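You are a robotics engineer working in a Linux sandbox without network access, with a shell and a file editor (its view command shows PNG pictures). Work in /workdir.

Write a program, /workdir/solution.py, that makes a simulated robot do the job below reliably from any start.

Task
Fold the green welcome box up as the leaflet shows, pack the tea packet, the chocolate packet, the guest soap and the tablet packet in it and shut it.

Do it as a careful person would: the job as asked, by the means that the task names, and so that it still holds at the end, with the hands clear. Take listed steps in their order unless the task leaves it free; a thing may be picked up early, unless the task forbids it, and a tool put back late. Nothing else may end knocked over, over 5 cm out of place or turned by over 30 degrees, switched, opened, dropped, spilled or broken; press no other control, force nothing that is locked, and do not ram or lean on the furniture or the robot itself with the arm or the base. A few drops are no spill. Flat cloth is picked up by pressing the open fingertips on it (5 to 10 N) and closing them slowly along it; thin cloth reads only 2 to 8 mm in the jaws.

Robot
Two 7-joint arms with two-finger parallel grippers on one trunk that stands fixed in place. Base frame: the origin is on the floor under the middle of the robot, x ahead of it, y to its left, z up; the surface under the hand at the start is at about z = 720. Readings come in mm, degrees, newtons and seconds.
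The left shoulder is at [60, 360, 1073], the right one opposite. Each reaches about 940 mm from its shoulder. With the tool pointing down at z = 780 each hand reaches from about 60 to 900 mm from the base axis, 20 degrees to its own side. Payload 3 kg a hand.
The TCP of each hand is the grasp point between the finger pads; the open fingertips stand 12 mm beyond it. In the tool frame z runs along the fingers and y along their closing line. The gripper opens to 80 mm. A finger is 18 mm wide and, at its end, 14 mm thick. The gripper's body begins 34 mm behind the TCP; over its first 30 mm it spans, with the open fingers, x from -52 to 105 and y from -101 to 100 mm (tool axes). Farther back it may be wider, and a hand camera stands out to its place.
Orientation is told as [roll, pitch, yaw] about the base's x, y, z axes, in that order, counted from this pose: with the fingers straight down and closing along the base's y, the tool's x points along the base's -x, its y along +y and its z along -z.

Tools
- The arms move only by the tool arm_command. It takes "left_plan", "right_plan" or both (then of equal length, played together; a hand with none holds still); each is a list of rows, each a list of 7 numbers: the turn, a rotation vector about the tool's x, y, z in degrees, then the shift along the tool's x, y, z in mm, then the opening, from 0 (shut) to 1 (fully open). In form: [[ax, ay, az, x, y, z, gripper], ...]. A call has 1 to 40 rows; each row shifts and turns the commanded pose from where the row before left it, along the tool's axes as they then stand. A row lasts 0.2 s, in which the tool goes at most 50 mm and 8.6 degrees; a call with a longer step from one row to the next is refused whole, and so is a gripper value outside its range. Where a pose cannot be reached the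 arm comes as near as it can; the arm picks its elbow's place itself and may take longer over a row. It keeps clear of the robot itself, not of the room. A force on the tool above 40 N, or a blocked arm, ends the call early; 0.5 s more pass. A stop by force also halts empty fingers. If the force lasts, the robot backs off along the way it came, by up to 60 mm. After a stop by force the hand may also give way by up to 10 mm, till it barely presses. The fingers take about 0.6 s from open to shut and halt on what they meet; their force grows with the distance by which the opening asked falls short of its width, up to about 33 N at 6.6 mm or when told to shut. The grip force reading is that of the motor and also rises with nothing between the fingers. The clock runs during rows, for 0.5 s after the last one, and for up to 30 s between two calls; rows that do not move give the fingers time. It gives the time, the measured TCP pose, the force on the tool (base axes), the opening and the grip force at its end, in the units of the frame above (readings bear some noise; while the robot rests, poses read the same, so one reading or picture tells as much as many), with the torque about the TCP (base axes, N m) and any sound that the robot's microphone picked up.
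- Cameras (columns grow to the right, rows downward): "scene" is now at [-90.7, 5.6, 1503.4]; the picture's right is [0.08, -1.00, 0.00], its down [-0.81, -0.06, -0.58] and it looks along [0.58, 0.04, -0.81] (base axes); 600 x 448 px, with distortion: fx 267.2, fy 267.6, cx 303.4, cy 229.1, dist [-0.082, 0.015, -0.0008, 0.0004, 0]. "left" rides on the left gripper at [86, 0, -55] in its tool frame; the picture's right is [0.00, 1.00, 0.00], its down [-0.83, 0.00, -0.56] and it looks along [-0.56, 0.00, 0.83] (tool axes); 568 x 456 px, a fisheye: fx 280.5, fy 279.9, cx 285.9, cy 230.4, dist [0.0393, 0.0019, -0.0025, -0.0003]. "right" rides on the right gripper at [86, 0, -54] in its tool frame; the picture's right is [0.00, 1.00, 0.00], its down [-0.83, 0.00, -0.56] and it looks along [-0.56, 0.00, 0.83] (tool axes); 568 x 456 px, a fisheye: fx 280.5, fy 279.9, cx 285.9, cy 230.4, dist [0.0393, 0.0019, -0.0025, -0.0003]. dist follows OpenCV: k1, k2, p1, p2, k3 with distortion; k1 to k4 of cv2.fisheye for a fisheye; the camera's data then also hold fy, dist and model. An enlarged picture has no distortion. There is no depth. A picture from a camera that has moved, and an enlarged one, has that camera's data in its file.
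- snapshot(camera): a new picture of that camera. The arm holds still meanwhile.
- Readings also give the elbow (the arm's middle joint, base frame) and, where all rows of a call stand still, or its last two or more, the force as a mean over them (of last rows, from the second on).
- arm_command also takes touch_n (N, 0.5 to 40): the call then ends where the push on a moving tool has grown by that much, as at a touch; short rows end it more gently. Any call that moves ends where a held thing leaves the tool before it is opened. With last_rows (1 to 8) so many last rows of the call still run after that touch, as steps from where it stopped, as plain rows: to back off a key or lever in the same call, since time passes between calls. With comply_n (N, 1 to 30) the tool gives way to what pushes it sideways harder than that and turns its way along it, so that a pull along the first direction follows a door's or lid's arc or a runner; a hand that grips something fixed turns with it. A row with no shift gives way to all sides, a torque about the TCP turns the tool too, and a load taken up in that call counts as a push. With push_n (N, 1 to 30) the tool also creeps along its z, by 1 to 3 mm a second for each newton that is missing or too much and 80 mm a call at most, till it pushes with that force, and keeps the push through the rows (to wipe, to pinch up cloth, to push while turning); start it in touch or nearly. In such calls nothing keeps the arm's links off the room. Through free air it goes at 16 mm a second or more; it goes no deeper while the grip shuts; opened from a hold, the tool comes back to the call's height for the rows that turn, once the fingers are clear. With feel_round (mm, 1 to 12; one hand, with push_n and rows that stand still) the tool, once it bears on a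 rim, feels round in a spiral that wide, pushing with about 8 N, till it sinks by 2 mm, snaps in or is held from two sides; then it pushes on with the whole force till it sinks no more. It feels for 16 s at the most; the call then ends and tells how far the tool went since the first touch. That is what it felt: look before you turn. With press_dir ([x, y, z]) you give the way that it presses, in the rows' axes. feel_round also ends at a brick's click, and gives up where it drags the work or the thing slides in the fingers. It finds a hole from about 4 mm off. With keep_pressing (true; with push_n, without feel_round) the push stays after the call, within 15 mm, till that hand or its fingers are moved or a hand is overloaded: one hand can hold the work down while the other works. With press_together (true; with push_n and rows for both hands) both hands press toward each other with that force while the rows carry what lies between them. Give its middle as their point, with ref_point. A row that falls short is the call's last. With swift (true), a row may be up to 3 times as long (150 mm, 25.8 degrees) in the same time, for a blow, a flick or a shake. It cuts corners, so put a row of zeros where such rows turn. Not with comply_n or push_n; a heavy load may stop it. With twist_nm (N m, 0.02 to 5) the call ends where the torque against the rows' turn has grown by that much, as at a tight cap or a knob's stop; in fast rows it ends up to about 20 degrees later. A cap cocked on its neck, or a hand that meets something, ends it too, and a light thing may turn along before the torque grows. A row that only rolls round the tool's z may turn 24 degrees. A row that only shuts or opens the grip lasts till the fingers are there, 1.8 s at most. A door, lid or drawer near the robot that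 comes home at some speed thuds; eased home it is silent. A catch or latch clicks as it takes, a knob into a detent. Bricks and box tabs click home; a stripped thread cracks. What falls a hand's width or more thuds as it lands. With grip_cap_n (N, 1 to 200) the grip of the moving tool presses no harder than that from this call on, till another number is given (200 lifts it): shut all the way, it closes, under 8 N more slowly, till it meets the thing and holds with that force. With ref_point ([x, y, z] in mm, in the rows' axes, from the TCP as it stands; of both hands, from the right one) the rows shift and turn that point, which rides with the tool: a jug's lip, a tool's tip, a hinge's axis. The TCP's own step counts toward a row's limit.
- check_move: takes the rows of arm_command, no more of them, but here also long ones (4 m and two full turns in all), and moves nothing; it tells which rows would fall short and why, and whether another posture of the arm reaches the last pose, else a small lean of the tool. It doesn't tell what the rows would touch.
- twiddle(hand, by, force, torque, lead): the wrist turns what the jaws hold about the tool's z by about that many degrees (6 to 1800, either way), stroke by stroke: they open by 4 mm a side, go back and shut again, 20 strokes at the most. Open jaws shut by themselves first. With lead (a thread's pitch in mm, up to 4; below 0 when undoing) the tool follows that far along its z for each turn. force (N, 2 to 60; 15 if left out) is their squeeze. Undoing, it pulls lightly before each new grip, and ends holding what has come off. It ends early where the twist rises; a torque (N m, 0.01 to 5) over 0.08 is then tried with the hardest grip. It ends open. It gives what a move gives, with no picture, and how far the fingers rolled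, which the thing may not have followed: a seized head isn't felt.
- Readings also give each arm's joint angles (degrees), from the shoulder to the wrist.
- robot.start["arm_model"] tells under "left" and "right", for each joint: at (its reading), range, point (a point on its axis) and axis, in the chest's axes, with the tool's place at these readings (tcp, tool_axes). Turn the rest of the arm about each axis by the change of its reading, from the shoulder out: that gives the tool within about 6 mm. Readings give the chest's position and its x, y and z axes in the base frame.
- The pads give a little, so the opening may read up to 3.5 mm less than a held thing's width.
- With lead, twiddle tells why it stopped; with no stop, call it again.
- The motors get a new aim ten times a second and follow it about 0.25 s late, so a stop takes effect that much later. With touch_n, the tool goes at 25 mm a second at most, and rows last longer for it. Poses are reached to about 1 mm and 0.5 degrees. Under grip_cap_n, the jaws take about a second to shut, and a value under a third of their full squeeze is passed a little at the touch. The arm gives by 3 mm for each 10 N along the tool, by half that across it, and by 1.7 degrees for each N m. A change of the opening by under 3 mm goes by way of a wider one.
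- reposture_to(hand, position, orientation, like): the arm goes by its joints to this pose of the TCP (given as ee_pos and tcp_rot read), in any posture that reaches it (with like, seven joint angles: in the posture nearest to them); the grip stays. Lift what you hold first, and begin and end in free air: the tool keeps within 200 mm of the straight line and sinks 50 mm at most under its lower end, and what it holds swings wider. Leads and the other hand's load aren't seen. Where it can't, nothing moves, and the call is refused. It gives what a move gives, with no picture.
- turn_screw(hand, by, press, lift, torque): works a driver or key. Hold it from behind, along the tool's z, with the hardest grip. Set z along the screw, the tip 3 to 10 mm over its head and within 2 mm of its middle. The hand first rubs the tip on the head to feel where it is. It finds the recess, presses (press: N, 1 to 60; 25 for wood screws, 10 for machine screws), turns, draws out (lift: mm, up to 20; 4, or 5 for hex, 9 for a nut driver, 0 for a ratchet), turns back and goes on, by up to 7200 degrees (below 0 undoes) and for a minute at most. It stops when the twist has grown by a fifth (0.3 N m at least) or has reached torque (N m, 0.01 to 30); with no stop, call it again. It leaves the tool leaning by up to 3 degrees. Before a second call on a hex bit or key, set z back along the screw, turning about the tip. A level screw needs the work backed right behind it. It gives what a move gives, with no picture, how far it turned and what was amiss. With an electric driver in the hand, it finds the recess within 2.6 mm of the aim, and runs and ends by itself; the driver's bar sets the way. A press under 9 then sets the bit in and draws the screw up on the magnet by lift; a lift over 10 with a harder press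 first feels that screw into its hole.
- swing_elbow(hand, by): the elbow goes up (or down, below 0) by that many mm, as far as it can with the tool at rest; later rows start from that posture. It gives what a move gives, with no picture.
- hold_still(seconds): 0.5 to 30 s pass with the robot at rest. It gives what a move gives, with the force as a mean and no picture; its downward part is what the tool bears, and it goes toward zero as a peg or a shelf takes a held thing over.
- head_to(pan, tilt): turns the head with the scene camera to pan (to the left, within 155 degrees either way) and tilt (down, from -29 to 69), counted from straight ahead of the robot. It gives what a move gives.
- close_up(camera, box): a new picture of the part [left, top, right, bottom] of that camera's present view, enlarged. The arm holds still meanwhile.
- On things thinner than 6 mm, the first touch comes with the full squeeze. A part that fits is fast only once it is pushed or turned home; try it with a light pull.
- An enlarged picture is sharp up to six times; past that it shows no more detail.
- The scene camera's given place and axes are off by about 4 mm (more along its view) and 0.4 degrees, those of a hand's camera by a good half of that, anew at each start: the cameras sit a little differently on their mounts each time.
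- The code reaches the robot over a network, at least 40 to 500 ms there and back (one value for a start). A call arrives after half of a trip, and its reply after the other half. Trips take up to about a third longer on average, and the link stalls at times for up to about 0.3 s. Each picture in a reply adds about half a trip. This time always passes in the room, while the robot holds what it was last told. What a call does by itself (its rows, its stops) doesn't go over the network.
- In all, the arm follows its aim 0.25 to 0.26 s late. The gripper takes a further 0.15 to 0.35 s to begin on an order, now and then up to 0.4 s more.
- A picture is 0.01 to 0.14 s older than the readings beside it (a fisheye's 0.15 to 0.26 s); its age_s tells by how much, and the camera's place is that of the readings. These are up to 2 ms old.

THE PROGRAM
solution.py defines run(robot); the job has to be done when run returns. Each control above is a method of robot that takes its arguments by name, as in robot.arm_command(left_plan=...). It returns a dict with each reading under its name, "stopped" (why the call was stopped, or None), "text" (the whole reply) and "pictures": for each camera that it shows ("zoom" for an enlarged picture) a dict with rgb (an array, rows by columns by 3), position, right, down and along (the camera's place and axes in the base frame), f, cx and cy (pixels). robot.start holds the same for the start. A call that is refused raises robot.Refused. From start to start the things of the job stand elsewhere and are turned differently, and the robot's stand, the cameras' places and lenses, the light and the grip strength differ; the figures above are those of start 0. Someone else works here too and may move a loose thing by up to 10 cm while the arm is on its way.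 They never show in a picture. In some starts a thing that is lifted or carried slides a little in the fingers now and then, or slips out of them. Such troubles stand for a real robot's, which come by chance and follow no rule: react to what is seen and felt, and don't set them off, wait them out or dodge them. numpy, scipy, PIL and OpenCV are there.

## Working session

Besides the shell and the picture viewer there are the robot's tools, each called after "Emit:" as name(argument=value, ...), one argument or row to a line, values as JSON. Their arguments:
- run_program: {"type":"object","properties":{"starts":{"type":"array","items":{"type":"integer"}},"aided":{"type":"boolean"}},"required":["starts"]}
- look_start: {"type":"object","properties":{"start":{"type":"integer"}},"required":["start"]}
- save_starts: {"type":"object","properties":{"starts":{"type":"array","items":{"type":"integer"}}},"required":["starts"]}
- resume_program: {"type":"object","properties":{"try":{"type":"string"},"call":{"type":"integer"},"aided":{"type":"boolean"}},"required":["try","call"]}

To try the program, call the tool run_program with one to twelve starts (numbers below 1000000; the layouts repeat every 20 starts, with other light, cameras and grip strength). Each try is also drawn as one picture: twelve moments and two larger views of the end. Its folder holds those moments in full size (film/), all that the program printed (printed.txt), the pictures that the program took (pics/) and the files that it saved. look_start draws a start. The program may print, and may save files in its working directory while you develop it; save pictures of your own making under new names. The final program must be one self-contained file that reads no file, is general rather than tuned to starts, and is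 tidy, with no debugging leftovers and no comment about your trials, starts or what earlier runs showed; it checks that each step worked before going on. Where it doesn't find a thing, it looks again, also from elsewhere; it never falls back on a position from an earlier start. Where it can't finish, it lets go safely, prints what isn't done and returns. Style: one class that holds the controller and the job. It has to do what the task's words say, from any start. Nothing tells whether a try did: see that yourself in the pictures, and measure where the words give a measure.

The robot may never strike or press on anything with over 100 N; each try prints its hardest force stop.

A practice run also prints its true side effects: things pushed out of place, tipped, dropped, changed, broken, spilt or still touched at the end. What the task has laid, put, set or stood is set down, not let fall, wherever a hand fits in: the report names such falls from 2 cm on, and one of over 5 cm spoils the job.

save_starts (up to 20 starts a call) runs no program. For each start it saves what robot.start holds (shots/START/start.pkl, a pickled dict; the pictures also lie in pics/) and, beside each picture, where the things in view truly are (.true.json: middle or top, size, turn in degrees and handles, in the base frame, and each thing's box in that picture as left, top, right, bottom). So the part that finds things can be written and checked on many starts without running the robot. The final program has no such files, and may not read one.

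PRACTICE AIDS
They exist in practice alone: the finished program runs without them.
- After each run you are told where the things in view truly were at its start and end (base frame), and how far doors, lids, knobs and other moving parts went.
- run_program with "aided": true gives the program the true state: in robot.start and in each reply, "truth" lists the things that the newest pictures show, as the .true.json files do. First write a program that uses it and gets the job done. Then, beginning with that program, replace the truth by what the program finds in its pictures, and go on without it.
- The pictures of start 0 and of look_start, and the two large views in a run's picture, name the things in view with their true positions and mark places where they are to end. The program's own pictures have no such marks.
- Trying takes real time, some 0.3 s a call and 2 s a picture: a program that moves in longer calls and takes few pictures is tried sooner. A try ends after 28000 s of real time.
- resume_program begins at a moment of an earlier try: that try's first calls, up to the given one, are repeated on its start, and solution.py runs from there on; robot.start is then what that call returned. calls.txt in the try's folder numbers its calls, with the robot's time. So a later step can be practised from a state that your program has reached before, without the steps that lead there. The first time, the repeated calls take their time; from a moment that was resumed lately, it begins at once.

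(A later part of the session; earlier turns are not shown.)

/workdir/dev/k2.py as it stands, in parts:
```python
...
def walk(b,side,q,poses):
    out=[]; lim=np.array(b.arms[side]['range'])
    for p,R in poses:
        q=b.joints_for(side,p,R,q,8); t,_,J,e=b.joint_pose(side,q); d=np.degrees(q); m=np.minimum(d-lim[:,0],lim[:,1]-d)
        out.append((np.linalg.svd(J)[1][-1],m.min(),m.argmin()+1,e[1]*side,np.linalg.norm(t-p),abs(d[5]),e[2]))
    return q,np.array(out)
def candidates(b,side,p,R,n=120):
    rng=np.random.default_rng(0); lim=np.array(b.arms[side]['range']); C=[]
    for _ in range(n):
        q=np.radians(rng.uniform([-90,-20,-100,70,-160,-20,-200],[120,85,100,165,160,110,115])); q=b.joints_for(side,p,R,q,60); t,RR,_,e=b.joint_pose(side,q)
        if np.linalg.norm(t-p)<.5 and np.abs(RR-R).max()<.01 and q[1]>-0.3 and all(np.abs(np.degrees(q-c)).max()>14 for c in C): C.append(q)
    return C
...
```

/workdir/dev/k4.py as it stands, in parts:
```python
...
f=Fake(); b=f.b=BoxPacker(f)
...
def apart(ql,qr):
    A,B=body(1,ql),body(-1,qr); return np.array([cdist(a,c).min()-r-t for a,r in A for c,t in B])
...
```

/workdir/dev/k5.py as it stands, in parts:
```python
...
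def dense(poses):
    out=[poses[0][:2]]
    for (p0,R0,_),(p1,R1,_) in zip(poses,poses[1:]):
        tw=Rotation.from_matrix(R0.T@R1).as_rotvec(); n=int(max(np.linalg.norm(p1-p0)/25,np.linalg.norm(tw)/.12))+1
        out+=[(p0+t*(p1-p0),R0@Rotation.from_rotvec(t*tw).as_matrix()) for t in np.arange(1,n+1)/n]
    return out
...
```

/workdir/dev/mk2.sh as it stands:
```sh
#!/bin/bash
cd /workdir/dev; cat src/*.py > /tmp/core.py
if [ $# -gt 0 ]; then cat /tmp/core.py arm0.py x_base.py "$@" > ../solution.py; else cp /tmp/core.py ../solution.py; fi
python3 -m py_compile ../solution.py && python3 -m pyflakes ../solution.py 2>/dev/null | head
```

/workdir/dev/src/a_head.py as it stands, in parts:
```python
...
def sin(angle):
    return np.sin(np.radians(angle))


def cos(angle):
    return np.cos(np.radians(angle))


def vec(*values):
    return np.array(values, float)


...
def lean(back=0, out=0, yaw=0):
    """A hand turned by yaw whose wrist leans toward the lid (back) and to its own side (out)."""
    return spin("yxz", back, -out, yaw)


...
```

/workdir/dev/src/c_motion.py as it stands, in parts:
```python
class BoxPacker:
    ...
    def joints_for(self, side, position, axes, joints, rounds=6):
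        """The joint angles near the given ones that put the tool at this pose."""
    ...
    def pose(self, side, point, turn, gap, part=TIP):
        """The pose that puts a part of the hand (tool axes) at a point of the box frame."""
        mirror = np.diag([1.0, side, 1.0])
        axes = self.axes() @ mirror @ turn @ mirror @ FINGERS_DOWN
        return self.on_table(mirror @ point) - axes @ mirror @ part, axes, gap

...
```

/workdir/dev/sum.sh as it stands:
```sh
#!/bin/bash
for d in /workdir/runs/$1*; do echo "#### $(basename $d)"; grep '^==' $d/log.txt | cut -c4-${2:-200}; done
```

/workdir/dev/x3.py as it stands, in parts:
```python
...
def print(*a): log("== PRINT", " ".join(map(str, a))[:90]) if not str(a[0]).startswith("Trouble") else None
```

```bash
cd /workdir; ls; ls runs | tail -20; ls runs/092_start25 | head; cat dev/mk3.sh dev/sm.sh dev/lg.sh; ls dev
```

```text
__pycache__
all.png
dev
pics
runs
shots
solution.py
start0
082_start25
082_start27
083_start21
083_start23
083_start25
083_start27
084_start25
085_start25
086_start25
087_start21
087_start23
087_start25
087_start27
088_start25
089_start25
090_start25
091_start21
091_start25
091_start27
092_start25
calls.txt
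film
film.png
log.txt
p001_scene.pkl
p013_scene.pkl
p043_scene.pkl
p081_scene.pkl
p105_scene.pkl
p129_scene.pkl
#!/bin/bash
# mk3.sh [stop step] [run call]
cd /workdir/dev; : > /tmp/opt.py
[ -n "$1" ] && echo "STOP = '$1'" >> /tmp/opt.py
[ -n "$2" ] && echo "STATE = '$(cat ../runs/$2/state_$3.txt)'" >> /tmp/opt.py
./mk2.sh x3.py /tmp/opt.py
#!/bin/bash
/workdir/dev/sum.sh $1 300 | grep -v "packets\|head error" | sed 's/ real [0-9]* clicks 0//; s/ real [0-9]*//; s/\[ */[/g; s/  */ /g; s/RuntimeError: //; s/the force on the tool passed its limit/F/; s/(the readings.*//; s/^STEP //; s/ call / #/' | awk '/ #[0-9]/{printf "%s |",$0; next} {print}' | cut -c1-${2:-230}
#!/bin/bash
# lg.sh run from to [width]
awk -v a=$2 -v b=$3 '$1+0>=a && $1+0<=b' /workdir/runs/$1/log.txt | grep -v "\.park\|^[0-9]* t[0-9.]* park" | sed 's/; the commanded pose now lies on//; s/ (\(left\|right\) hand)//; s/ hand out of reach, approached as far as the arm can//; s/\[ */[/g; s/  */ /g; s/\. / /g; s/\.\]/]/g; s/-0 /0 /g; s/-0\]/0]/g; s/ t[0-9.]* [a-z_]*\./ /; s/,t0)/)/' | cut -c1-${4:-150}
arm0.py
cat.py
common.py
dry.py
e1.py
e10.py
e11.py
e12.py
e13.py
e14.py
e15.py
e16.py
e17.py
e18.py
e19.py
e2.py
e20.py
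e21.py
e22.py
e23.py
e24.py
e25.py
e26.py
e27.py
e28.py
e29.py
e3.py
e30.py
e31.py
e32.py
e33.py
e34.py
e35.py
e36.py
e37.py
e38.py
e39.py
e4.py
e40.py
e41.py
e42.py
e43.py
e44.py
e45.py
e46.py
e47.py
e5.py
e6.py
e7.py
e8.py
e9.py
ed.py
geo.py
geom.py
k1.py
k2.py
k3.py
k4.py
k5.py
k6.py
kin.py
last.sh
lg.sh
lib.py
map.py
mk.sh
mk2.sh
mk3.sh
ov.py
pk.py
poses.npy
rect.npy
rect.py
sheet.py
sm.sh
src
src_091
steps.py
sum.sh
t1.py
t10.py
t11.py
t12.py
t13.py
t14.py
t15.py
t16.py
t17.py
t18.py
t19.py
t2.py
t20.py
t21.py
t22.py
t23.py
t24.py
t25.py
t26.py
t3.py
t4.py
t5.py
t6.py
t7.py
t8.py
t9.py
vt.py
x1.py
x2.py
x3.py
x4.py
x_base.py
```

```bash
cd /workdir/dev; grep -n "^def \|^class \|    def " steps.py; diff src_091/g_walls.py src/g_walls.py | grep '^<' | head -90
```

```text
4:def fork(B,sg,u,v,z,lu,lv,yaw): return mp(B,sg,(u,v,z),lu,lv,yaw,(0,40,12),1)
5:def pinch_pose(B,sg,a,r,g,v=45): return mp(B,sg,(-56.5-r*cos(a),v,1.5+r*sin(a)),a-90,10,-90,g=g)
6:def unpress(b,h,dz=10):
12:def side_hold(b,B,sg):
16:def ears(b,B,sg):
23:def front_pinch(b,B,sg,a=70):
26:def side_lift(b,B,sg,N=5,h1=15,top=92):
34:    def pt(al):
43:def swing_front(b,B,sg,a,n=14):
46:def wall_pose(B,sg,a,r,g,v=73): return mp(B,sg,(-56.5-r*cos(a),v,1.5+r*sin(a)),a-90,15,90,g=g)
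47:def wall_pinch(b,B,sg,a=70):
53:def release(b,h,g=.45):
55:def roll(b,B,sg):
65:def roll2(b,B,sg,u=-10):
74:def clamp(b,B,sg,n,f,u=-10):
81:def brace(b,B,sg,r,v):
89:def roll3(b,B,sg):
98:def wing_pose(B,sg,e,rho,z=116,lv=62,yaw=-90,w=40,turn=0):
103:def roll4(b,B,sg,a0=45,u=-10):
109:    def pz(w,z,lv,g): return mp(B,sg,(u,99.8,z),0,lv,0,(0,w/2,12),g)
120:def pp(B,sg,r,g,v=62,lv=22): return mp(B,sg,(-56.5,v,1.5+r),0,lv,-90,g=g)
121:def plain_pinch(b,B,sg,r=32,n=14):
126:def flap_pose(B,sg,th,r,g,v=63,lv=62,yaw=90): return mp(B,sg,(56.5-r*sin(th),v,170+r*cos(th)),-th,lv,yaw,g=g)
127:def lid_pt(phi,th,r): return 56.5-109.5*sin(phi)-r*sin(phi+th)+1.5*cos(phi+th),60.5+109.5*cos(phi)+r*cos(phi+th)+1.5*sin(phi+th)
128:def lid_pose(B,sg,phi,th,r,tilt=15,v=0,g=.5):
130:def wing(b,B,sg,first=True):
138:def flap(b,B,sg,top=95):
144:def boxok(b,B):
147:def pack(b,B,name,sg,z0):
155:def close(b,B,sg):
168:def rim_pose(B,sg,z,u=-38,lv=45,turn=30):
171:def rim_hold(b,B,sg,n=18):
174:def rim_off(b,sg):
176:def lid_R(phi): return ry(-phi)
177:def lid_xyz(phi,l,s,v): return A(56.5-l*sin(phi)-s*cos(phi),v,60.5+l*cos(phi)-s*sin(phi))
178:def corner_pose(B,sg,phi,l,v=85.5,s=17,w=30,dl=30,lv=62):
181:def boxnow(b):
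183:def guide(b,B,end=62):
196:def mid_pose(B,sg,r,w,gap): return mp(B,sg,(-55+gap,38,1.5+r),0,0,-90,(0,w/2,12),w/80)
197:def mid_pinch(b,B,sg,n=12):
202:def mid_off(b,B,sg):
206:def clamp_pose(B,sg,phi,l,v=84,s=3,dl=-4,lv=55):
209:def guide2(b,B,end=70):
222:def stop_pose(B,sg,u,z,lv=15,lu=30): return B.pose((u,0*sg,z),B.R@rx(-sg*lv)@ry(lu)@rz(180)@R0,(-9,0,12))+(1,)
223:def backstop(b,B,sg):
226:def tuck(b,B,sg,f0,t0):
237:def tuck_R(B,sg,tw,lv=24): return B.R@rz(sg*tw)@rx(-sg*lv)@ry(-np.interp(tw,[13,29],[7,0]))@R0
238:def tuck_pose(B,sg,phi,th,r=31,tw=13):
241:def top_pose(B,sg,phi,tw,dz=0):
243:def tuck2(b,B,sg,f0,t0):
<     def lift_edge(self, side, edge, inward, yaw, gap, lead, posture, hold, newtons, height, twists, tilt=0):
<         """Drags a flat edge up with one fingertip (lead, +1 or -1), then hands it over to the other, lower one.
< 
<         Returns the part of the hand that now bears the edge, and the hand's roll."""
<         first, second = (face, lead * half, 12), (face, -lead * half, 12)
<         return second, roll
<     def front_pose(self, side, grip, angle, radius, gap, v=None):
<         """The fingers astride the front wall as it stands at an angle, their tips this far from its crease."""
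<         usual_v, out, yaw = GRIPS[grip]
<         point = vec(-56.5 - radius * cos(angle), usual_v if v is None else v, 1.5 + radius * sin(angle))
<         return self.pose(side, point, lean(angle - 90, out, yaw), gap)
< 
<     def pinch_front(self, side, grip, angle, radius):
<         self.reach(side, self.front_pose(side, grip, angle, 100, 38), grip)
<         self.move(side, [self.front_pose(side, grip, angle, radius + 8, 38), STAY], step=15)
<         self.move(side, [self.front_pose(side, grip, angle, radius, 38), STAY], step=15)
<         """Takes the box by its front wall to where both arms reach it well."""
<         angle, radius = self.bends["front"], 44 if self.packed else 24
<         grip = "leaning pinch" if self.packed else "pinch"
<         self.pinch_front(RIGHT, grip, angle, radius)
<         self.place = self.working_place()
<         self.settle(RIGHT, self.front_pose(RIGHT, grip, angle, radius, 0), step=15, turn=4)
<         self.withdraw(RIGHT, 38, 80)
<         self.pinch_front(-side, "pinch", 70, 24)
<         part, roll = self.lift_edge(side, (-11, 219.2), vec(0, -1, 0), -90, 22, 1, "side edge",
<                                        lambda: self.press(-side, 14), 5, 15, (8, 2))
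<         u, v, z = self.part_at(side, part)
<         first, radius = np.degrees(np.arctan2(15.5, v - 98.3)), np.hypot(15.5, v - 98.3)
< 
<         def behind(angle):
<             reach = radius - np.interp(angle, (first, 25), (0, 3))
<             point = vec(u, 98.3 + reach * cos(angle), reach * sin(angle) + z - 15.5)
<             return self.pose(side, point, lean(-np.interp(angle, (25, 60), (roll, 22)), 0, -92), 22, part)
<         self.move(side, [behind(angle) for angle in steps(first, 92, 3)], step=12)
<         self.move(side, [behind(angle) for angle in steps(92, 45, 8)], step=25)
<         self.shift(side, self.toward(side, (10, 30, 30)))
<         def astride(angle, radius, gap, v):
<             return self.front_pose(side, "inward pinch", angle, radius, gap, v)
< 
<         self.reach(side, astride(76, 115, 36, 75), "inward pinch")
<         self.settle(side, astride(76, 26, 36, 68), step=15)
<         self.move(side, [astride(76, 21, 7, 70), astride(76, 21, 7, 76), STAY], step=2)
<         self.move(side, [astride(76, 21, 7, 74.5), astride(76, 10, 7, 74.5)], step=1, touch_n=2)
<         u, v, z = self.part_at(side)
<         self.move(side, [astride(84, radius, 0, v), STAY], step=3, turn=4)
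<         self.move(side, [astride(93.5, radius, 0, v), STAY, STAY], step=3, turn=3)
<             self.pinch_front(-side, "leaning pinch", 90, 32)
```

```bash
cd /workdir/dev; grep -o "hold([0-9.]*)\|wait([0-9.]*)\|hold_still([^)]*)\|still([0-9.]*)" e*.py steps.py | awk -F: '{print $2}' | sort | uniq -c; grep -n "still(1[0-9]\|still(2[0-9]\|hold(1[0-9]\|hold(2[0-9]\|wait(1[0-9]\|wait(2[0-9]\|wait(30\|still(30" e*.py | cut -c1-200; sed -n 23,54p steps.py; sed -n 81,88p steps.py; cat x3.py; cat x_base.py | head -80
```

```text
      2 hold_still(seconds=10)
      2 hold_still(seconds=15)
      1 hold_still(seconds=2)
     22 hold_still(seconds=3)
      5 hold_still(seconds=30)
      1 hold_still(seconds=4)
      8 hold_still(seconds=5)
      8 hold_still(seconds=wait)
def front_pinch(b,B,sg,a=70):
    h=HAND[sg]; b.go(h,g=.5); repost(b,h,pinch_pose(B,sg,a,95,.5),[-15,22,47,147,-70,12,5])
    b.move({h:[pinch_pose(B,sg,a,24,.5),S]},v=15); b.sync(h);b.move({h:[pinch_pose(B,sg,a,24,.5),S]},v=15); b.go(h,g=0,log='pinch'); b.angles()
def side_lift(b,B,sg,N=5,h1=15,top=92):
    P,H=HAND[sg],HAND[-sg]; nm='left' if sg>0 else 'right'
    repost(b,P,mp(B,sg,(0,245,110),0,0,-90),[-20,30,35,145,-50,20,-30])
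    ls=(59.1,6.75,55); ed=lambda a:chain(a,A(.8,.8)*min(a,14),ls)[0]
    aa=np.arange(0,30.1,1.); path=[(120.85-ed(a)[0],ed(a)[1]) for a in aa]
    p2,pose,rho=edge_lift(b,P,B,(-11,sg*219.2),(0,-sg),B.T(-90*sg),sg,N,h1,path,between=lambda:press(b,H,B,14,(0,0)),W=22,bias=8,end=2)
    c2=A(-9,-25,12); q=B.R.T@(p2-B.o)*A(1,sg,1); ov=17-q[2]
    al0=np.degrees(np.arctan2(15.5,q[1]-98.3)); r0=np.hypot(15.5,q[1]-98.3); print(q,al0,r0)
    def pt(al):
        r=r0-np.interp(al,[al0,25],[0,3]); lu=np.interp(al,[25,60],[rho,22])
        return mp(B,sg,(q[0],98.3+r*cos(al),1.5+r*sin(al)-ov),-lu,0,-92,c2)
    a0=al0
    for a in (25,45,70,top):
        r=b.move({P:[pt(t) for t in steps(a0,a,3)]},v=12,log=f'to{a}'); b.angles(); a0=a
        if r['stopped'] or b.truth[nm+' outer wall']['now']<4: return
    b.note(b.r.hold_still(seconds=3)); b.angles()
    b.move({P:[pt(t) for t in steps(top,45,8)]},v=25,log='back'); b.angles(); b.by(P,[10,30*sg,30]); b.angles(); joints(b)
def swing_front(b,B,sg,a,n=14):
    h=HAND[sg]; b.move({h:[S]*3},push_n=3,press_dir=list(b.cmd[h][1].T@A(0,0,-1)))
    b.move({h:[pinch_pose(B,sg,a,24,0),S]},v=3,w=4,log='swing'); b.sync(h); b.move({h:[pinch_pose(B,sg,a,24,0),S]},v=3,w=4); press(b,h,B,n,(0,0)); b.angles()
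def wall_pose(B,sg,a,r,g,v=73): return mp(B,sg,(-56.5-r*cos(a),v,1.5+r*sin(a)),a-90,15,90,g=g)
def wall_pinch(b,B,sg,a=70):
    h=HAND[sg]; b.go(h,g=.45); repost(b,h,wall_pose(B,sg,a,115,.45,75),[-35,35,68,150,-102,35,-152])
    b.move({h:[wall_pose(B,sg,a,26,.45,68),S]},v=15); b.sync(h); b.move({h:[wall_pose(B,sg,a,26,.45,68),S]},v=15)
    b.go(h,g=.09); b.move({h:[wall_pose(B,sg,a,21,.09,70),wall_pose(B,sg,a,21,.09,76),S]},v=2,log='hook'); b.angles()
    b.move({h:[wall_pose(B,sg,a,21,.09,74.5),wall_pose(B,sg,a,10,.09,74.5)]},v=1,touch_n=2,log='palm'); b.angles()
    b.go(h,g=0,log='pinch'); b.angles(); p,R=b.meas(h); q=B.R.T@(p+R@A(0,0,12)-B.o); r=np.hypot(q[0]+56.5,q[2]-1.5); print('r',r,q); return r,q[1]*sg
def release(b,h,g=.45):
    b.move({h:[S]*3},push_n=3,press_dir=list(b.cmd[h][1].T@A(0,0,-1))); b.go(h,g=g); b.sync(h); b.go(h,b.cmd[h][0]-80*b.cmd[h][1][:,2],v=15); b.angles()
def brace(b,B,sg,r,v):
    H,P=HAND[sg],HAND[-sg]
    b.move({H:[wall_pose(B,sg,84,r,0,v),S]},v=3,w=4,log='swing'); b.angles()
    b.go(P,g=0); repost(b,P,mp(B,-sg,(60,200,260)),[20,15,10,130,0,40,20])
    b.move({P:[mp(B,-sg,(160,50,260)),mp(B,-sg,(160,50,190))]}); b.move({P:[mp(B,-sg,(52,50,195)),S]},v=15); b.angles()
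    b.move({H:[wall_pose(B,sg,93.5,r,0,v),S,S]},v=3,w=3,log='swing'); b.angles(); print(b.last[H+'_wrist_torque'])
    press(b,H,B,14,(0,0)); b.angles(); print(b.last[H+'_wrist_torque'])
    b.move({P:[mp(B,-sg,(100,50,195))]},v=8); b.angles(); b.move({P:[mp(B,-sg,(110,50,260)),mp(B,-sg,(0,200,260))]}); b.angles(); print(b.last[H+'_wrist_torque'])
import zlib, base64
STATE = None; STOP = None; SKIP = (); TRIES = 3
TN = {'front': 'front wall', 'back': 'back wall', 'lid': 'lid', 'flap': 'tuck flap', 'front ear': 'front ear', 'back ear': 'back ear', 'wing': 'lid wing', 'outer': 'outer wall', 'top': 'wall top', 'inner': 'inner wall'}
KEEP = 'place bends packets packed locked cleared stacks table_edge leaflet head_error'.split()
class Done(Exception): pass
class Dev(BoxPacker):
    told = {}
    def report(s):
        spy = s.robot; T = {k: t for k, t in spy.truth.items() if t['k'] >= spy.k - 1}; out = []
        for c in CREASES:
            n = TN[c] if isinstance(c, str) else HAND[c[1]] + ' ' + TN[c[0]]; t = T.get(n, {}).get('now')
            if s.fixed(c) or abs(s.bends[c]) < 8 and abs(t or 0) < 5 or abs(s.bends[c] - s.told.get(c, 0)) < 4 and abs((t or s.bends[c]) - s.bends[c]) < 6: continue
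            s.told[c] = s.bends[c]; out.append('%s %.0f/%s' % (c if isinstance(c, str) else HAND[c[1]][0].upper() + c[0].replace(' ', '')[:6], s.bends[c], '?' if t is None else '%.0f' % t))
        t = T.get('green welcome box')
        log('==   see', s.place, 'err', None if t is None else np.r_[s.place[:2] - t['centre'][:2], wrap(s.place[2] - t['yaw'] - 90)], ', '.join(out))
    def look_at_box(s, expected=None):
        super().look_at_box(expected); s.report()
    def calibrate(s):
        super().calibrate(); s.report(); log('==   head error', s.head_error)
    def survey(s):
        if STATE:
            d = pickle.loads(zlib.decompress(base64.b64decode(STATE))); s.__dict__.update(d); s.look_at_box(); return
        super().survey(); log('==   edge %.0f' % s.table_edge, 'leaflet', s.leaflet[0], '%.1f' % np.degrees(np.arcsin(s.leaflet[1][1])))
    def find_packets(s):
        super().find_packets(); T = s.robot.truth
        log('==   packets', *['%s %s%s' % (n[:3], p.round(), '' if n not in T or np.linalg.norm(p[:2] - T[n]['centre'][:2]) < 7 else 'TRUE%s' % T[n]['centre']) for n, p in s.packets.items()])
    def held_offset(s, side, name):
        r = super().held_offset(side, name); t = s.robot.truth.get(name); p, R = s.measured(side)
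        log('     offset %.1f' % r, t and ('true %.1f' % ((p[:2] - t['centre'][:2]) @ R[:2, 0]), t['tilt'], t['k'] == s.robot.k)); return r
    def let_go(s):
        log('==   TROUBLE', traceback.format_exc().strip().split('\n')[-1][:170]); super().let_go()
    def attempt(s, name, action):
        if name not in ('look at the box', 'find the blank'):
            d = {k: getattr(s, k) for k in KEEP}
            d['head_view'] = dict(s.head_view, rgb=np.zeros_like(s.head_view['rgb']))
            d['other_green'] = ({k: v for k, v in s.other_green[0].items() if k not in ('rgb', 'green', 'counts')}, s.other_green[1])
            open('state_%d.txt' % s.robot.k, 'w').write(base64.b64encode(zlib.compress(pickle.dumps(d))).decode())
            log('== STEP', name, 'call', s.robot.k, 't%.0f' % s.robot.t, 'real %.0f' % (time.time() - T0), 'clicks', s.clicks)
            if STOP and name.startswith(STOP): raise Done()
        return super().attempt(name, action)
def run(robot):
    global T0; T0 = time.time()
    b, spy = start(robot, Dev)
    try: b.work()
    except Done: pass
    except Exception: log('== CRASH', traceback.format_exc()[-700:])
    log('== END t%.0f' % spy.t, 'real %.0f' % (time.time() - T0))
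def print(*a): log("== PRINT", " ".join(map(str, a))[:90]) if not str(a[0]).startswith("Trouble") else None


# ================= development only =================
import pickle, time, traceback, os
np.set_printoptions(precision=1, suppress=True, linewidth=220)
_log = open('log.txt', 'w')
def log(*a): _log.write(' '.join(map(str, a)) + '\n'); _log.flush()
class Spy:
    def __init__(s, robot):
        s.r = robot; s.start = dict(robot.start); s.Refused = robot.Refused; s.k = 0; s.truth = {}; s.n = 0; s.t = 0; s.quiet = False; s.owner = None
        s.start.setdefault('arm_model', ARM); s.note(s.start)
    def note(s, r):
        for t in r.get('truth', []) or []: s.truth[t['name'].replace('green welcome box ', '')] = dict(t, k=s.k)
    def brief(s):
        T = {k: t for k, t in s.truth.items() if t['k'] == s.k}
        a = ' '.join(''.join(w[:2] for w in k.split()) + ':%.0f' % t['now'] for k, t in sorted(T.items()) if 'now' in t and abs(t['now']) > 2.4)
        b = T.get('green welcome box')
        return a + (' B(%.0f,%.0f,%.0f,t%.0f)' % (*b['centre'][:2], b['yaw'] + 90, b['tilt']) if b else '')
    def __getattr__(s, name):
        def call(**kw):
            s.k += 1
            st = [f.name for f in traceback.extract_stack()[:-1] if f.name not in ('move', 'move_both', 'run', '<module>', 'call', '<lambda>', 'attempt', 'work', 'shift', 'push', 'grip', 'close_up', 'settle', 'both', 'head_look', '<genexpr>', '<dictcomp>', '_run_code', '_run_module_as_main')]
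            who = '.'.join(st[:1] + st[1:][-1:])
            r = getattr(s.r, name)(**kw); s.note(r)
            if name in ('snapshot', 'close_up'):
                key = 'zoom' if name == 'close_up' else kw['camera']
                o = s.owner
                pickle.dump(dict(r['pictures'][key], truth=r.get('truth'), cam=kw['camera'], who=who, reading={k: v for k, v in o.reading.items() if k not in ('pictures', 'truth')}, place=o.place, bends=dict(o.bends), error=o.head_error, packed=list(o.packed), locked=set(o.locked), packets=dict(o.packets)), open('p%03d_%s.pkl' % (s.k, kw['camera']), 'wb'))
                log(s.k, name, kw['camera'], who)
            elif 't' in r:
                s.t = r['t']
                hs = [h for h in ('left', 'right') if h + '_plan' in kw or kw.get('hand') == h]
                out = []
                for h in hs:
                    p = np.array(r[h + '_ee_pos']); o = s.owner
                    if o is not None and o.place is not None and name == 'arm_command':
                        sd = 1 if h == 'left' else -1; R = spin('zyx', *r[h + '_tcp_rot'][::-1]) @ FINGERS_DOWN
                        p = o.axes().T @ (p + 12 * R[:, 2] - o.on_table(np.zeros(3)))
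                    out.append('%s%s F%s g%.1f' % (h[0], p, np.array(r[h + '_force']).round(), r[h + '_grip_width']))
                    if name == 'reposture_to' or 'reach' in who: out.append('J%s' % np.array(r[h + '_joint angles']).round())
                    q = np.array(r[h + '_joint angles']); lim = np.array(ARM[h]['range']); m = np.minimum(q - lim[:, 0], lim[:, 1] - q)
                    if m.min() < 4: out.append('LIMIT%d' % (m.argmin() + 1))
                    if r[h + '_elbow'][1] < -440: out.append('ELBOW%.0f' % r[h + '_elbow'][1])
                extra = [l for l in r['text'].split('\n') if l and not l.startswith(('stops so', 'hardest press', 't:', 'left_', 'right_', 'chest', 'head pan', 'left joints', 'right joints')) and l != r['stopped']]
                stop = (r['stopped'] or '').replace('the force on the tool', 'F').replace('stopped in row', 'STOP').replace('changed by as much as was asked', 'touch')[:60]
                log(s.k, 't%.1f' % r['t'], who, *out, stop, *[e[:160] for e in extra], s.brief())
            return r
        return call
def start(robot, cls=None):
    spy = Spy(robot); b = (cls or BoxPacker)(spy); spy.owner = b
    return b, spy
```

```bash
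cd /workdir/dev; cat k2.py; echo ------; cat k4.py; echo -----; cat k6.py; grep -n "GRIPS" -A3 src_091/a_head.py; grep -n '"inward pinch"\|"roll"\|"pinch"' src_091/a_head.py; cat dry.py | head -60
```

```text
# posture study: k2.py X step-prefix[,..] [posture names]
from dry import *
import sys
def record(X,only=None,X0=400):
    f=Fake(); b=f.b=BoxPacker(f); b.place=vec(X0,0,0); b.table_edge=260; b.leaflet=vec(760,-80),vec(1,0); b.cleared=True
    b.holds=lambda *a:True; b.held_offset=lambda *a:0
    segs=[]; cur={}
    def reach(side,pose,posture):
        q=b.joints_for(side,pose[0],pose[1],np.radians(POSTURES[posture]),40); f.q[side]=q; f.g[side]=pose[2]; b.reading=f.read(); b.aim[side]=pose; b.arrival_gap[side]=pose[2]
        cur[side]=dict(side=side,name=posture,step=name,poses=[pose[:2]],other=[None]); segs.append(cur[side])
    def park(*sides,rest=None):
        for s in sides: cur.pop(s,None); b.pressing.discard(s); f.q[s]=b.joints_for(s,REST[s],FINGERS_DOWN,np.radians(POSTURES['plain']),40); b.reading=f.read(); b.sync(s)
    b.reach=reach; b.park=park
    old=f.note
    def note():
        for s in cur:
            p,R=b.joint_pose(s,f.q[s])[:2]; lp,lR=cur[s]['poses'][-1]
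            if np.linalg.norm(p-lp)>12 or Rotation.from_matrix(lR.T@R).magnitude()>0.08: cur[s]['poses'].append((p,R))
    f.note=note
    def pick(name):
        side=1 if name[0] in 'tc' and name[1]!='a' else -1; b.move(side,[b.upright((560,350*side),130,0,80),b.upright((560,350*side),10,0,80)]); return side
    b.pick=pick
    b.out_of_place=lambda:False
    while b.steps_left():
        name,action,exp=b.steps_left()[0]
        if b.bends['back']>55: b.place=vec(X,0,0)
        action(); b.park(1,-1); b.bends.update(exp)
        if name.startswith('roll'): b.locked.add(1 if 'left' in name else -1)
    return b,segs
def points(b,side,q):
    model=b.arms[side]; chest=vec(0,0,1073); axes,pts=np.array(model['axis']),np.array(model['point'])+chest
    turns=Rotation.from_rotvec(axes*(q-np.radians(model['at']))[:,None]).as_matrix(); T,m=np.eye(3),np.zeros(3)
    for i,p in enumerate(pts.copy()):
        pts[i]=T@p+m; m=m+T@(p-turns[i]@p); T=T@turns[i]
    return pts
def walk(b,side,q,poses):
    out=[]; lim=np.array(b.arms[side]['range'])
    for p,R in poses:
        q=b.joints_for(side,p,R,q,8); t,_,J,e=b.joint_pose(side,q); d=np.degrees(q); m=np.minimum(d-lim[:,0],lim[:,1]-d)
        out.append((np.linalg.svd(J)[1][-1],m.min(),m.argmin()+1,e[1]*side,np.linalg.norm(t-p),abs(d[5]),e[2]))
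    return q,np.array(out)
def candidates(b,side,p,R,n=120):
    rng=np.random.default_rng(0); lim=np.array(b.arms[side]['range']); C=[]
    for _ in range(n):
        q=np.radians(rng.uniform([-90,-20,-100,70,-160,-20,-200],[120,85,100,165,160,110,115])); q=b.joints_for(side,p,R,q,60); t,RR,_,e=b.joint_pose(side,q)
        if np.linalg.norm(t-p)<.5 and np.abs(RR-R).max()<.01 and q[1]>-0.3 and all(np.abs(np.degrees(q-c)).max()>14 for c in C): C.append(q)
    return C
def study(b,seg,top=6):
    side=seg['side']; p,R=seg['poses'][0]; above=vec(*p[:2],max(p[2],880)); aside=vec(np.clip(above[0],420,560),side*np.clip(side*above[1]+50,190,260),1010)
    back=[(x,R) for x in np.r_[np.linspace(p,above,5),np.linspace(above,aside,10)]]
    now=b.joints_for(side,p,R,np.radians(POSTURES[seg['name']]),40); rows=[]
    for k,q in enumerate([now]+candidates(b,side,p,R)):
        _,w=walk(b,side,q,seg['poses']); qs,u=walk(b,side,q,back); al=np.r_[w,u]
        score=min(w[:,0].min()/.2,u[:,0].min()/.12,al[:,1].min()/15,1.3)-max(0,al[:,3].max()-440)/100-max(0,170-al[:,3].min())/100-(al[:,4].max()>2)
        rows.append((k==0,score,'%5.2f %-32s sv %.3f/%.3f margin %3.0f(j%d)/%3.0f(j%d) elbow y %.0f..%.0f z%.0f j6 %.0f'%(score,str(np.degrees(q).round().astype(int).tolist()).replace(' ',''),w[:,0].min(),u[:,0].min(),w[:,1].min(),w[w[:,1].argmin(),2],u[:,1].min(),u[u[:,1].argmin(),2],al[:,3].min(),al[:,3].max(),w[:,6].min(),w[:,5].min())))
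    print('##',seg['step'],'|',seg['name'],HAND[side]); print(' now',rows[0][2])
    for r in sorted(rows[1:],key=lambda r:-r[1])[:top]: print('    ',r[2])
if __name__=='__main__':
    b,segs=record(float(sys.argv[1])); seen=set()
    for s in segs:
        if (s['name'] not in seen) and (len(sys.argv)<3 or s['name'] in sys.argv[2].split(',')) and (s['name']!='pinch' or 1):
            seen.add(s['name']); study(b,s,int(sys.argv[3]) if len(sys.argv)>3 else 3)
------
from k2 import *
from scipy.spatial.distance import cdist
f=Fake(); b=f.b=BoxPacker(f)
def body(side,q):
    P=points(b,side,q); t,R,J,_=b.joint_pose(side,q); n=-side*J[3:,5]; up=J[3:,4]*np.sign(J[3:,4]@(P[3]-P[4]))
    fore=np.r_[np.linspace(P[3],P[4]+220*up,10),np.linspace(P[4]+220*up,P[4]+130*up+75*n,4),np.linspace(P[4]+130*up+80*n,P[4]+85*n,6)]
    return [(fore,48),(np.r_[np.linspace(P[4],t-207*R[:,2],5),np.linspace(t-250*R[:,2],t-100*R[:,2],6)],48)]
def apart(ql,qr):
    A,B=body(1,ql),body(-1,qr); return np.array([cdist(a,c).min()-r-t for a,r in A for c,t in B])
def follow(side,seed,poses):
    q=b.joints_for(side,*poses[0][:2],np.radians(seed),40); out=[]
    for (p0,R0,_),(p1,R1,_) in zip(poses,poses[1:]):
        tw=Rotation.from_matrix(R0.T@R1).as_rotvec()
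        for t in np.linspace(0,1,6): q=b.joints_for(side,p0+t*(p1-p0),R0@Rotation.from_rotvec(t*tw).as_matrix(),q)
        out.append(q)
    return out
if __name__=='__main__':
  for X in (488,):
    b.place=vec(X,0,0)
    roll=[b.pose(-1,vec(-10,v,z),lean(0,o),0) for v,z,o in ((260,65,20),(140,100,20),(110,90,20),(80,60,10),(79,42,3),(84,22,0),(93,22,0))]
    for rs in ([-22,20,33,148,35,16,-26],[-38,19,48,154,29,11,-20],[26,17,-12,144,60,27,-41]):
        qr=follow(-1,rs,roll); print('X',X,'roll',np.degrees(qr[4]).round(),b.joint_pose(-1,qr[4])[3].round())
        old=follow(1,[15,11,31,158,32,-10,101],[b.pose(1,vec(-56.5-r*cos(a),74,r*sin(a)),lean(a-90,15,90),0) for a,r in ((76,115),(76,18),(93.5,18))])[-1]
        print('   old brace',np.min([apart(old,q) for q in qr],0).round())
        for out,v in ((22,66),(15,73)):
          for ls in ([-9,18,45,146,35,10,-90],[15,13,22,145,52,15,-103],[42,13,-3,143,62,20,-109],[60,15,-22,142,67,24,-112]):
            ql=follow(1,ls,[b.pose(1,vec(-56.5,v,r),lean(0,out,-90),0) for r in (110,22)])[-1]
            print('   new',out,np.degrees(ql).round(),np.min([apart(ql,q) for q in qr],0).round(),'sv %.2f'%np.linalg.svd(b.joint_pose(1,ql)[2])[1][-1])
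-----
from k5 import *
import k5
b.place=vec(float(sys.argv[1]),0,0)
def path(tilts,rolls,top):
    def behind(angle):
        strain=min(angle/14,1); v,z,slope=chain((59.1,6.75,59.5),(angle,7.2*strain,7.2*strain))
        tilt=np.interp(angle,(0,8,14,25,50,90),tilts); along=vec(0,cos(max(slope,90-tilt)),sin(max(slope,90-tilt)))
        beyond=min(np.interp(angle,(8,22,35,60),(20,12,12,20)),z-1); roll=np.interp(angle,(0,8,14,45,90),rolls); s=np.sign(rolls[1])
        return b.pose(-1,vec(-38*s,98.3+v,z)-beyond*along,spin('zxyz',0,-tilt,-roll,-90),28,(-9,-28*s,12))
    P=[behind(a) for a in (0,4,8,14,25,35,50,70,top,70,40)]
    return [(P[0][0]+25*UP,P[0][1],0)]+P+[(P[-1][0]+vec(0,-30,30),P[-1][1],0),(vec(*(P[-1][0]+vec(0,-30,30))[:2],880),P[-1][1],0),(vec(500,-260,1010),P[-1][1],0)]
hold=follow(1,POSTURES['pinch'],[b.pose(1,vec(-56.5,62,r),lean(0,30,-90),0) for r in (110,36)])[-1]
def fam(side,poses):
    poses=dense(poses); p,R=poses[0]; above=vec(*p[:2],max(p[2],880)); aside=vec(np.clip(above[0],420,560),side*np.clip(side*above[1]+50,190,260),1010)
    back=[(x,R) for x in np.r_[np.linspace(p,above,5),np.linspace(above,aside,10)]]; out=[]
    for q in candidates(b,side,p,R,150):
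        _,w=walk(b,side,q,poses); _,u=walk(b,side,q,back); qs=[q]
        for pp in poses[1:]: qs.append(b.joints_for(side,*pp,qs[-1]))
        c=min(apart(hold,x).min() for x in qs[::2]); e=max(w[:,3].max(),u[:,3].max())
        out.append((min(w[:,0].min()/.2,w[:,1].min()/12,u[:,1].min()/8,c/50,1.2)-max(0,e-440)/50,'%s sv %.2f/%.2f m%.0f(j%d)/%.0f e%.0f-%.0f c%.0f'%(str(np.degrees(q).round().astype(int).tolist()).replace(' ',''),w[:,0].min(),u[:,0].min(),w[:,1].min(),w[w[:,1].argmin(),2],u[:,1].min(),w[:,3].min(),e,c)))
    for s,t in sorted(out,reverse=True)[:3]: print('   %.2f'%s,t)
for t,r,top in (((0,15,21,28,28,28),(0,20,20,15,15),92),((0,15,21,28,28,28),(0,12,12,8,12),92),((0,15,21,28,32,35),(0,12,12,5,8),88),((0,15,21,25,15,10),(0,12,12,12,18),92),((0,15,21,28,28,28),(0,-20,-20,-10,0),71)):
    print(t,r,top); fam(-1,path(t,r,top))
56:GRIPS = {"pinch": (45, 10, -90), "leaning pinch": (62, 22, -90), "inward pinch": (73, 15, 90)}
57-
58-# The way of a fingertip round the ears: (u, v, z) and the hand's lean (back, out, yaw).
59-BACK_EAR = [(76, 190, 45, 0, 35, -75), (76, 136, 30, 0, 35, -75), (52, 140, 28, 0, 30, -74),
43:    "pinch": (22, 13, 18, 148, 16, 14, -65),
44:    "inward pinch": (2, 13, 39, 153, 29, 10, 102),
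47:    "roll": (-23, 25, 36, 149, 41, 8, -31),
56:GRIPS = {"pinch": (45, 10, -90), "leaning pinch": (62, 22, -90), "inward pinch": (73, 15, 90)}
from vt import *
S=pickle.load(open('/workdir/shots/0/start.pkl','rb'))
class Fake:
    Refused=ValueError
    def __init__(s): s.start=S; s.q={h:np.radians(S['arm_model'][HAND[h]]['at']) for h in HAND}; s.g={h:80 for h in HAND}; s.new()
    def new(s): s.st={'wr':999,'el':0,'m1':(99,0),'m-1':(99,0),'err':0,'fast':0,'rows':0}
    def read(s,stop=None):
        r=dict(S,stopped=stop,text='')
        for h in HAND:
            p,R,_,e=s.b.joint_pose(h,s.q[h]); n=HAND[h]
            r[n+'_ee_pos']=p; r[n+'_tcp_rot']=Rotation.from_matrix(R@FINGERS_DOWN).as_euler('xyz',degrees=True); r[n+'_grip_width']=s.g[h]
        return r
    def note(s):
        w=[]
        for h in HAND:
            p,R,J,e=s.b.joint_pose(h,s.q[h]); lim=np.array(S['arm_model'][HAND[h]]['range']); q=np.degrees(s.q[h]); m=np.minimum(q-lim[:,0],lim[:,1]-q)
            s.st['m%d'%h]=min(s.st['m%d'%h],(round(m.min()),int(m.argmin()+1))); s.st['el']=min(s.st['el'],round(e[1])); w.append(p-210*R[:,2])
        s.st['wr']=min(s.st['wr'],round(np.linalg.norm(w[0]-w[1])))
    def arm_command(s,left_plan=None,right_plan=None,touch_n=None,**k):
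        pl={h:p for h,p in ((1,left_plan),(-1,right_plan)) if p}; n=len(next(iter(pl.values()))); n=max(1,int(n*0.45)) if touch_n and touch_n<4 else n
        cur={h:s.b.joint_pose(h,s.q[h])[:2] for h in pl}
        for i in range(n):
            for h,rows in pl.items():
                r=np.array(rows[i]); assert np.linalg.norm(r[:3])<=8.6 and np.linalg.norm(r[3:6])<=50 and np.isfinite(r).all()
                p,R=cur[h]; cur[h]=p+R@r[3:6],R@Rotation.from_rotvec(r[:3],degrees=True).as_matrix(); q=s.b.joints_for(h,*cur[h],s.q[h],12)
                s.st['fast']=max(s.st['fast'],round(np.degrees(np.abs(q-s.q[h]).max()))); s.q[h]=q; s.g[h]=max(3,r[6]*80)
                s.st['err']=max(s.st['err'],round(np.linalg.norm(s.b.joint_pose(h,q)[0]-cur[h][0])))
            s.note(); s.st['rows']+=1
        return s.read('touch' if touch_n and touch_n<4 else None)
    def reposture_to(s,hand,position,orientation,like):
        h=1 if hand=='left' else -1; s.q[h]=s.b.joints_for(h,np.array(position),spin('zyx',*orientation[::-1])@FINGERS_DOWN,np.radians(like),40); s.note()
        if abs(position[1])<189: print('    staging',hand,np.round(position),np.round(like))
        return s.read()
    def hold_still(s,seconds): return s.read()
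if __name__=='__main__':
    f=Fake(); b=f.b=BoxPacker(f); b.place=vec(400,0,0); b.table_edge=260; b.leaflet=vec(760,-80),vec(1,0); b.cleared=True
    b.holds=lambda *a:True; b.held_offset=lambda *a:0
    def pick(name):
        side=1 if name[0] in 'tc' and name[1]!='a' else -1; b.move(side,[b.upright((560,350*side),130,0,80),b.upright((560,350*side),10,0,80)]); return side
    b.pick=pick
    while b.steps_left():
        name,action,exp=b.steps_left()[0]; f.new(); action(); el=round(b.joint_pose(-1,f.q[-1])[3][1]); b.park(1,-1); print(name,el,f.st)
        b.bends.update(exp)
        if name.startswith('roll'): b.locked.add(1 if 'left' in name else -1)
```

```bash
cd /workdir/dev; cat k5.py | head -12; cat > k7.py <<'E'
from k5 import *
b.place=vec(float(sys.argv[1]),0,0)
def fam(side,poses,n=200):
    poses=dense(poses); p,R=poses[0]; above=vec(*p[:2],max(p[2],880)); aside=vec(np.clip(above[0],420,560),side*np.clip(side*above[1]+50,190,260),1010)
    back=[(x,R) for x in np.r_[np.linspace(p,above,5),np.linspace(above,aside,10)]]; out=[]
    for q in candidates(b,side,p,R,n):
        _,w=walk(b,side,q,poses); _,u=walk(b,side,q,back); qs=[q]
        for pp in poses[1:]: qs.append(b.joints_for(side,*pp,qs[-1]))
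        e=max(w[:,3].max(),u[:,3].max())
        out.append((min(w[:,0].min()/.2,w[:,1].min()/12,u[:,1].min()/8,1.2)-max(0,e-440)/50,'%s sv %.2f/%.2f m%.0f(j%d)/%.0f e%.0f-%.0f'%(str(np.degrees(q).round().astype(int).tolist()).replace(' ',''),w[:,0].min(),u[:,0].min(),w[:,1].min(),w[w[:,1].argmin(),2],u[:,1].min(),w[:,3].min(),e),qs))
    return sorted(out,key=lambda o:-o[0])
roll=[b.pose(-1,vec(-10,v,z),lean(0,o),0) for v,z,o in ((260,65,20),(140,100,20),(110,90,20),(80,60,10),(79,42,3),(84,22,0),(93,22,0))]
RF=[r for r in fam(-1,roll) if r[0]>.7][:8]
if __name__=='__main__':
  for r in RF: print('roll %.2f'%r[0],r[1])
  for out,v in ((15,74),(25,70)):
    F=fam(1,[b.pose(1,vec(-56.5-r*cos(a),v,r*sin(a)),lean(a-90,out,90),0) for a,r in ((76,105),(76,18),(68,18),(93.5,18))])
    print('out',out)
    for s,t,qs in F[:12]:
        print('  %.2f'%s,t,[round(min(apart(qs[-1],x).min() for x in r[2][::2])) for r in RF])
E
OMP_NUM_THREADS=1 python3 k7.py 505
```

```text
from k4 import *
def dense(poses):
    out=[poses[0][:2]]
    for (p0,R0,_),(p1,R1,_) in zip(poses,poses[1:]):
        tw=Rotation.from_matrix(R0.T@R1).as_rotvec(); n=int(max(np.linalg.norm(p1-p0)/25,np.linalg.norm(tw)/.12))+1
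        out+=[(p0+t*(p1-p0),R0@Rotation.from_rotvec(t*tw).as_matrix()) for t in np.arange(1,n+1)/n]
    return out
def family(side,poses,n=250,need=.14):
    poses=dense(poses); p,R=poses[0]; above=vec(*p[:2],max(p[2],880)); aside=vec(np.clip(above[0],420,560),side*np.clip(side*above[1]+50,190,260),1010)
    back=[(x,R) for x in np.r_[np.linspace(p,above,5),np.linspace(above,aside,10)]]; out=[]
    for q in candidates(b,side,p,R,n):
        _,w=walk(b,side,q,poses); _,u=walk(b,side,q,back)
roll 1.20 [24,19,-12,143,60,27,-43] sv 0.26/0.28 m31(j4)/26 e178-383
roll 1.20 [-13,19,24,145,42,18,-31] sv 0.24/0.25 m29(j4)/26 e224-368
roll 1.20 [70,34,-58,141,80,48,-52] sv 0.38/0.18 m33(j4)/29 e85-257
roll 1.20 [90,75,-78,141,102,86,-52] sv 0.53/0.54 m15(j2)/24 e34-65
roll 1.20 [-33,23,40,147,22,14,-17] sv 0.26/0.25 m27(j4)/26 e244-414
roll 1.20 [43,21,-30,142,67,33,-47] sv 0.29/0.28 m32(j4)/26 e146-414
roll 1.20 [6,18,6,144,53,23,-39] sv 0.24/0.26 m30(j4)/26 e203-358
roll 1.20 [84,55,-72,140,93,68,-54] sv 0.48/0.47 m31(j2)/31 e46-121
out 15
  1.20 [127,61,-77,147,107,52,60] sv 0.41/0.42 m27(j4)/17 e49-137 [-69, -40, -88, -84, -24, -83, -54, -84]
  1.13 [113,34,-64,145,98,26,53] sv 0.26/0.20 m29(j4)/9 e70-229 [-61, -24, -92, -88, -7, -82, -43, -87]
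  0.34 [44,15,5,145,86,-2,50] sv 0.07/0.07 m17(j5)/10 e147-428 [-48, -14, -78, -85, 2, -63, -31, -84]
  0.18 [59,15,-9,144,89,2,50] sv 0.09/0.07 m21(j5)/3 e137-450 [-50, -15, -84, -83, 1, -67, -32, -87]
  0.04 [15,15,26,155,21,-10,106] sv 0.13/0.07 m0(j6)/12 e241-308 [2, 27, -26, -57, 42, -7, 14, -49]
  0.00 [135,96,-81,150,119,81,71] sv 0.48/0.46 m0(j2)/3 e44-88 [-60, -35, -84, -83, -21, -70, -47, -88]
  0.00 [17,15,20,156,5,-10,119] sv 0.14/0.06 m0(j7)/0 e223-318 [32, 56, 3, -34, 70, 22, 42, -22]
  0.00 [31,21,-1,128,-149,-13,-91] sv 0.14/0.14 m3(j6)/0 e240-349 [71, 98, 28, 22, 98, 51, 88, 22]
  0.00 [69,26,-46,140,-90,-25,-148] sv 0.06/0.08 m0(j6)/0 e122-307 [72, 100, 30, 23, 100, 52, 89, 23]
  0.00 [22,22,19,126,164,-13,-39] sv 0.17/0.15 m0(j5)/0 e185-414 [44, 53, 0, -10, 53, 25, 53, -10]
  0.00 [15,17,32,150,58,-9,74] sv 0.07/0.06 m0(j6)/10 e244-393 [-43, -11, -71, -87, 5, -56, -28, -84]
  0.00 [14,16,30,154,37,-10,93] sv 0.11/0.07 m0(j6)/11 e261-358 [-24, 4, -51, -76, 20, -34, -11, -70]
out 25
  1.20 [114,35,-68,147,111,36,39] sv 0.33/0.21 m27(j5)/11 e72-235 [-34, 4, -71, -61, 22, -55, -14, -75]
  1.20 [124,55,-76,149,116,55,48] sv 0.43/0.42 m25(j4)/15 e53-151 [-48, -15, -91, -80, 3, -69, -33, -82]
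  0.97 [72,16,-27,143,111,15,27] sv 0.19/0.11 m23(j5)/9 e141-436 [-5, 29, -49, -57, 46, -24, 12, -57]
  0.90 [86,18,-41,144,110,19,30] sv 0.23/0.09 m25(j5)/9 e116-449 [-8, 25, -49, -57, 43, -26, 7, -57]
  0.82 [53,14,-9,143,112,11,23] sv 0.16/0.14 m19(j5)/10 e171-410 [-5, 30, -50, -58, 45, -25, 13, -58]
  0.62 [28,15,17,141,115,6,16] sv 0.12/0.12 m13(j5)/12 e204-357 [-10, 25, -53, -59, 41, -30, 8, -59]
  0.45 [9,18,35,138,122,0,5] sv 0.09/0.06 m10(j5)/14 e219-315 [-12, 23, -53, -58, 39, -31, 6, -58]
  0.27 [133,92,-79,152,129,84,65] sv 0.47/0.43 m3(j2)/6 e41-77 [-33, -10, -62, -83, 3, -44, -22, -83]
  0.00 [-9,27,38,130,-164,-6,-86] sv 0.21/0.06 m0(j5)/0 e318-400 [95, 113, 56, 50, 113, 76, 112, 51]
  0.00 [-19,29,41,135,-132,-3,-125] sv 0.14/0.08 m3(j6)/0 e272-426 [95, 113, 56, 50, 113, 76, 112, 51]
  0.00 [-12,27,38,132,-152,-5,-101] sv 0.19/0.11 m3(j5)/0 e312-373 [95, 113, 56, 50, 113, 76, 112, 50]
  -0.23 [29,20,-8,151,-58,-24,-191] sv 0.08/0.05 m0(j6)/0 e184-451 [95, 113, 56, 50, 113, 76, 112, 51]
```

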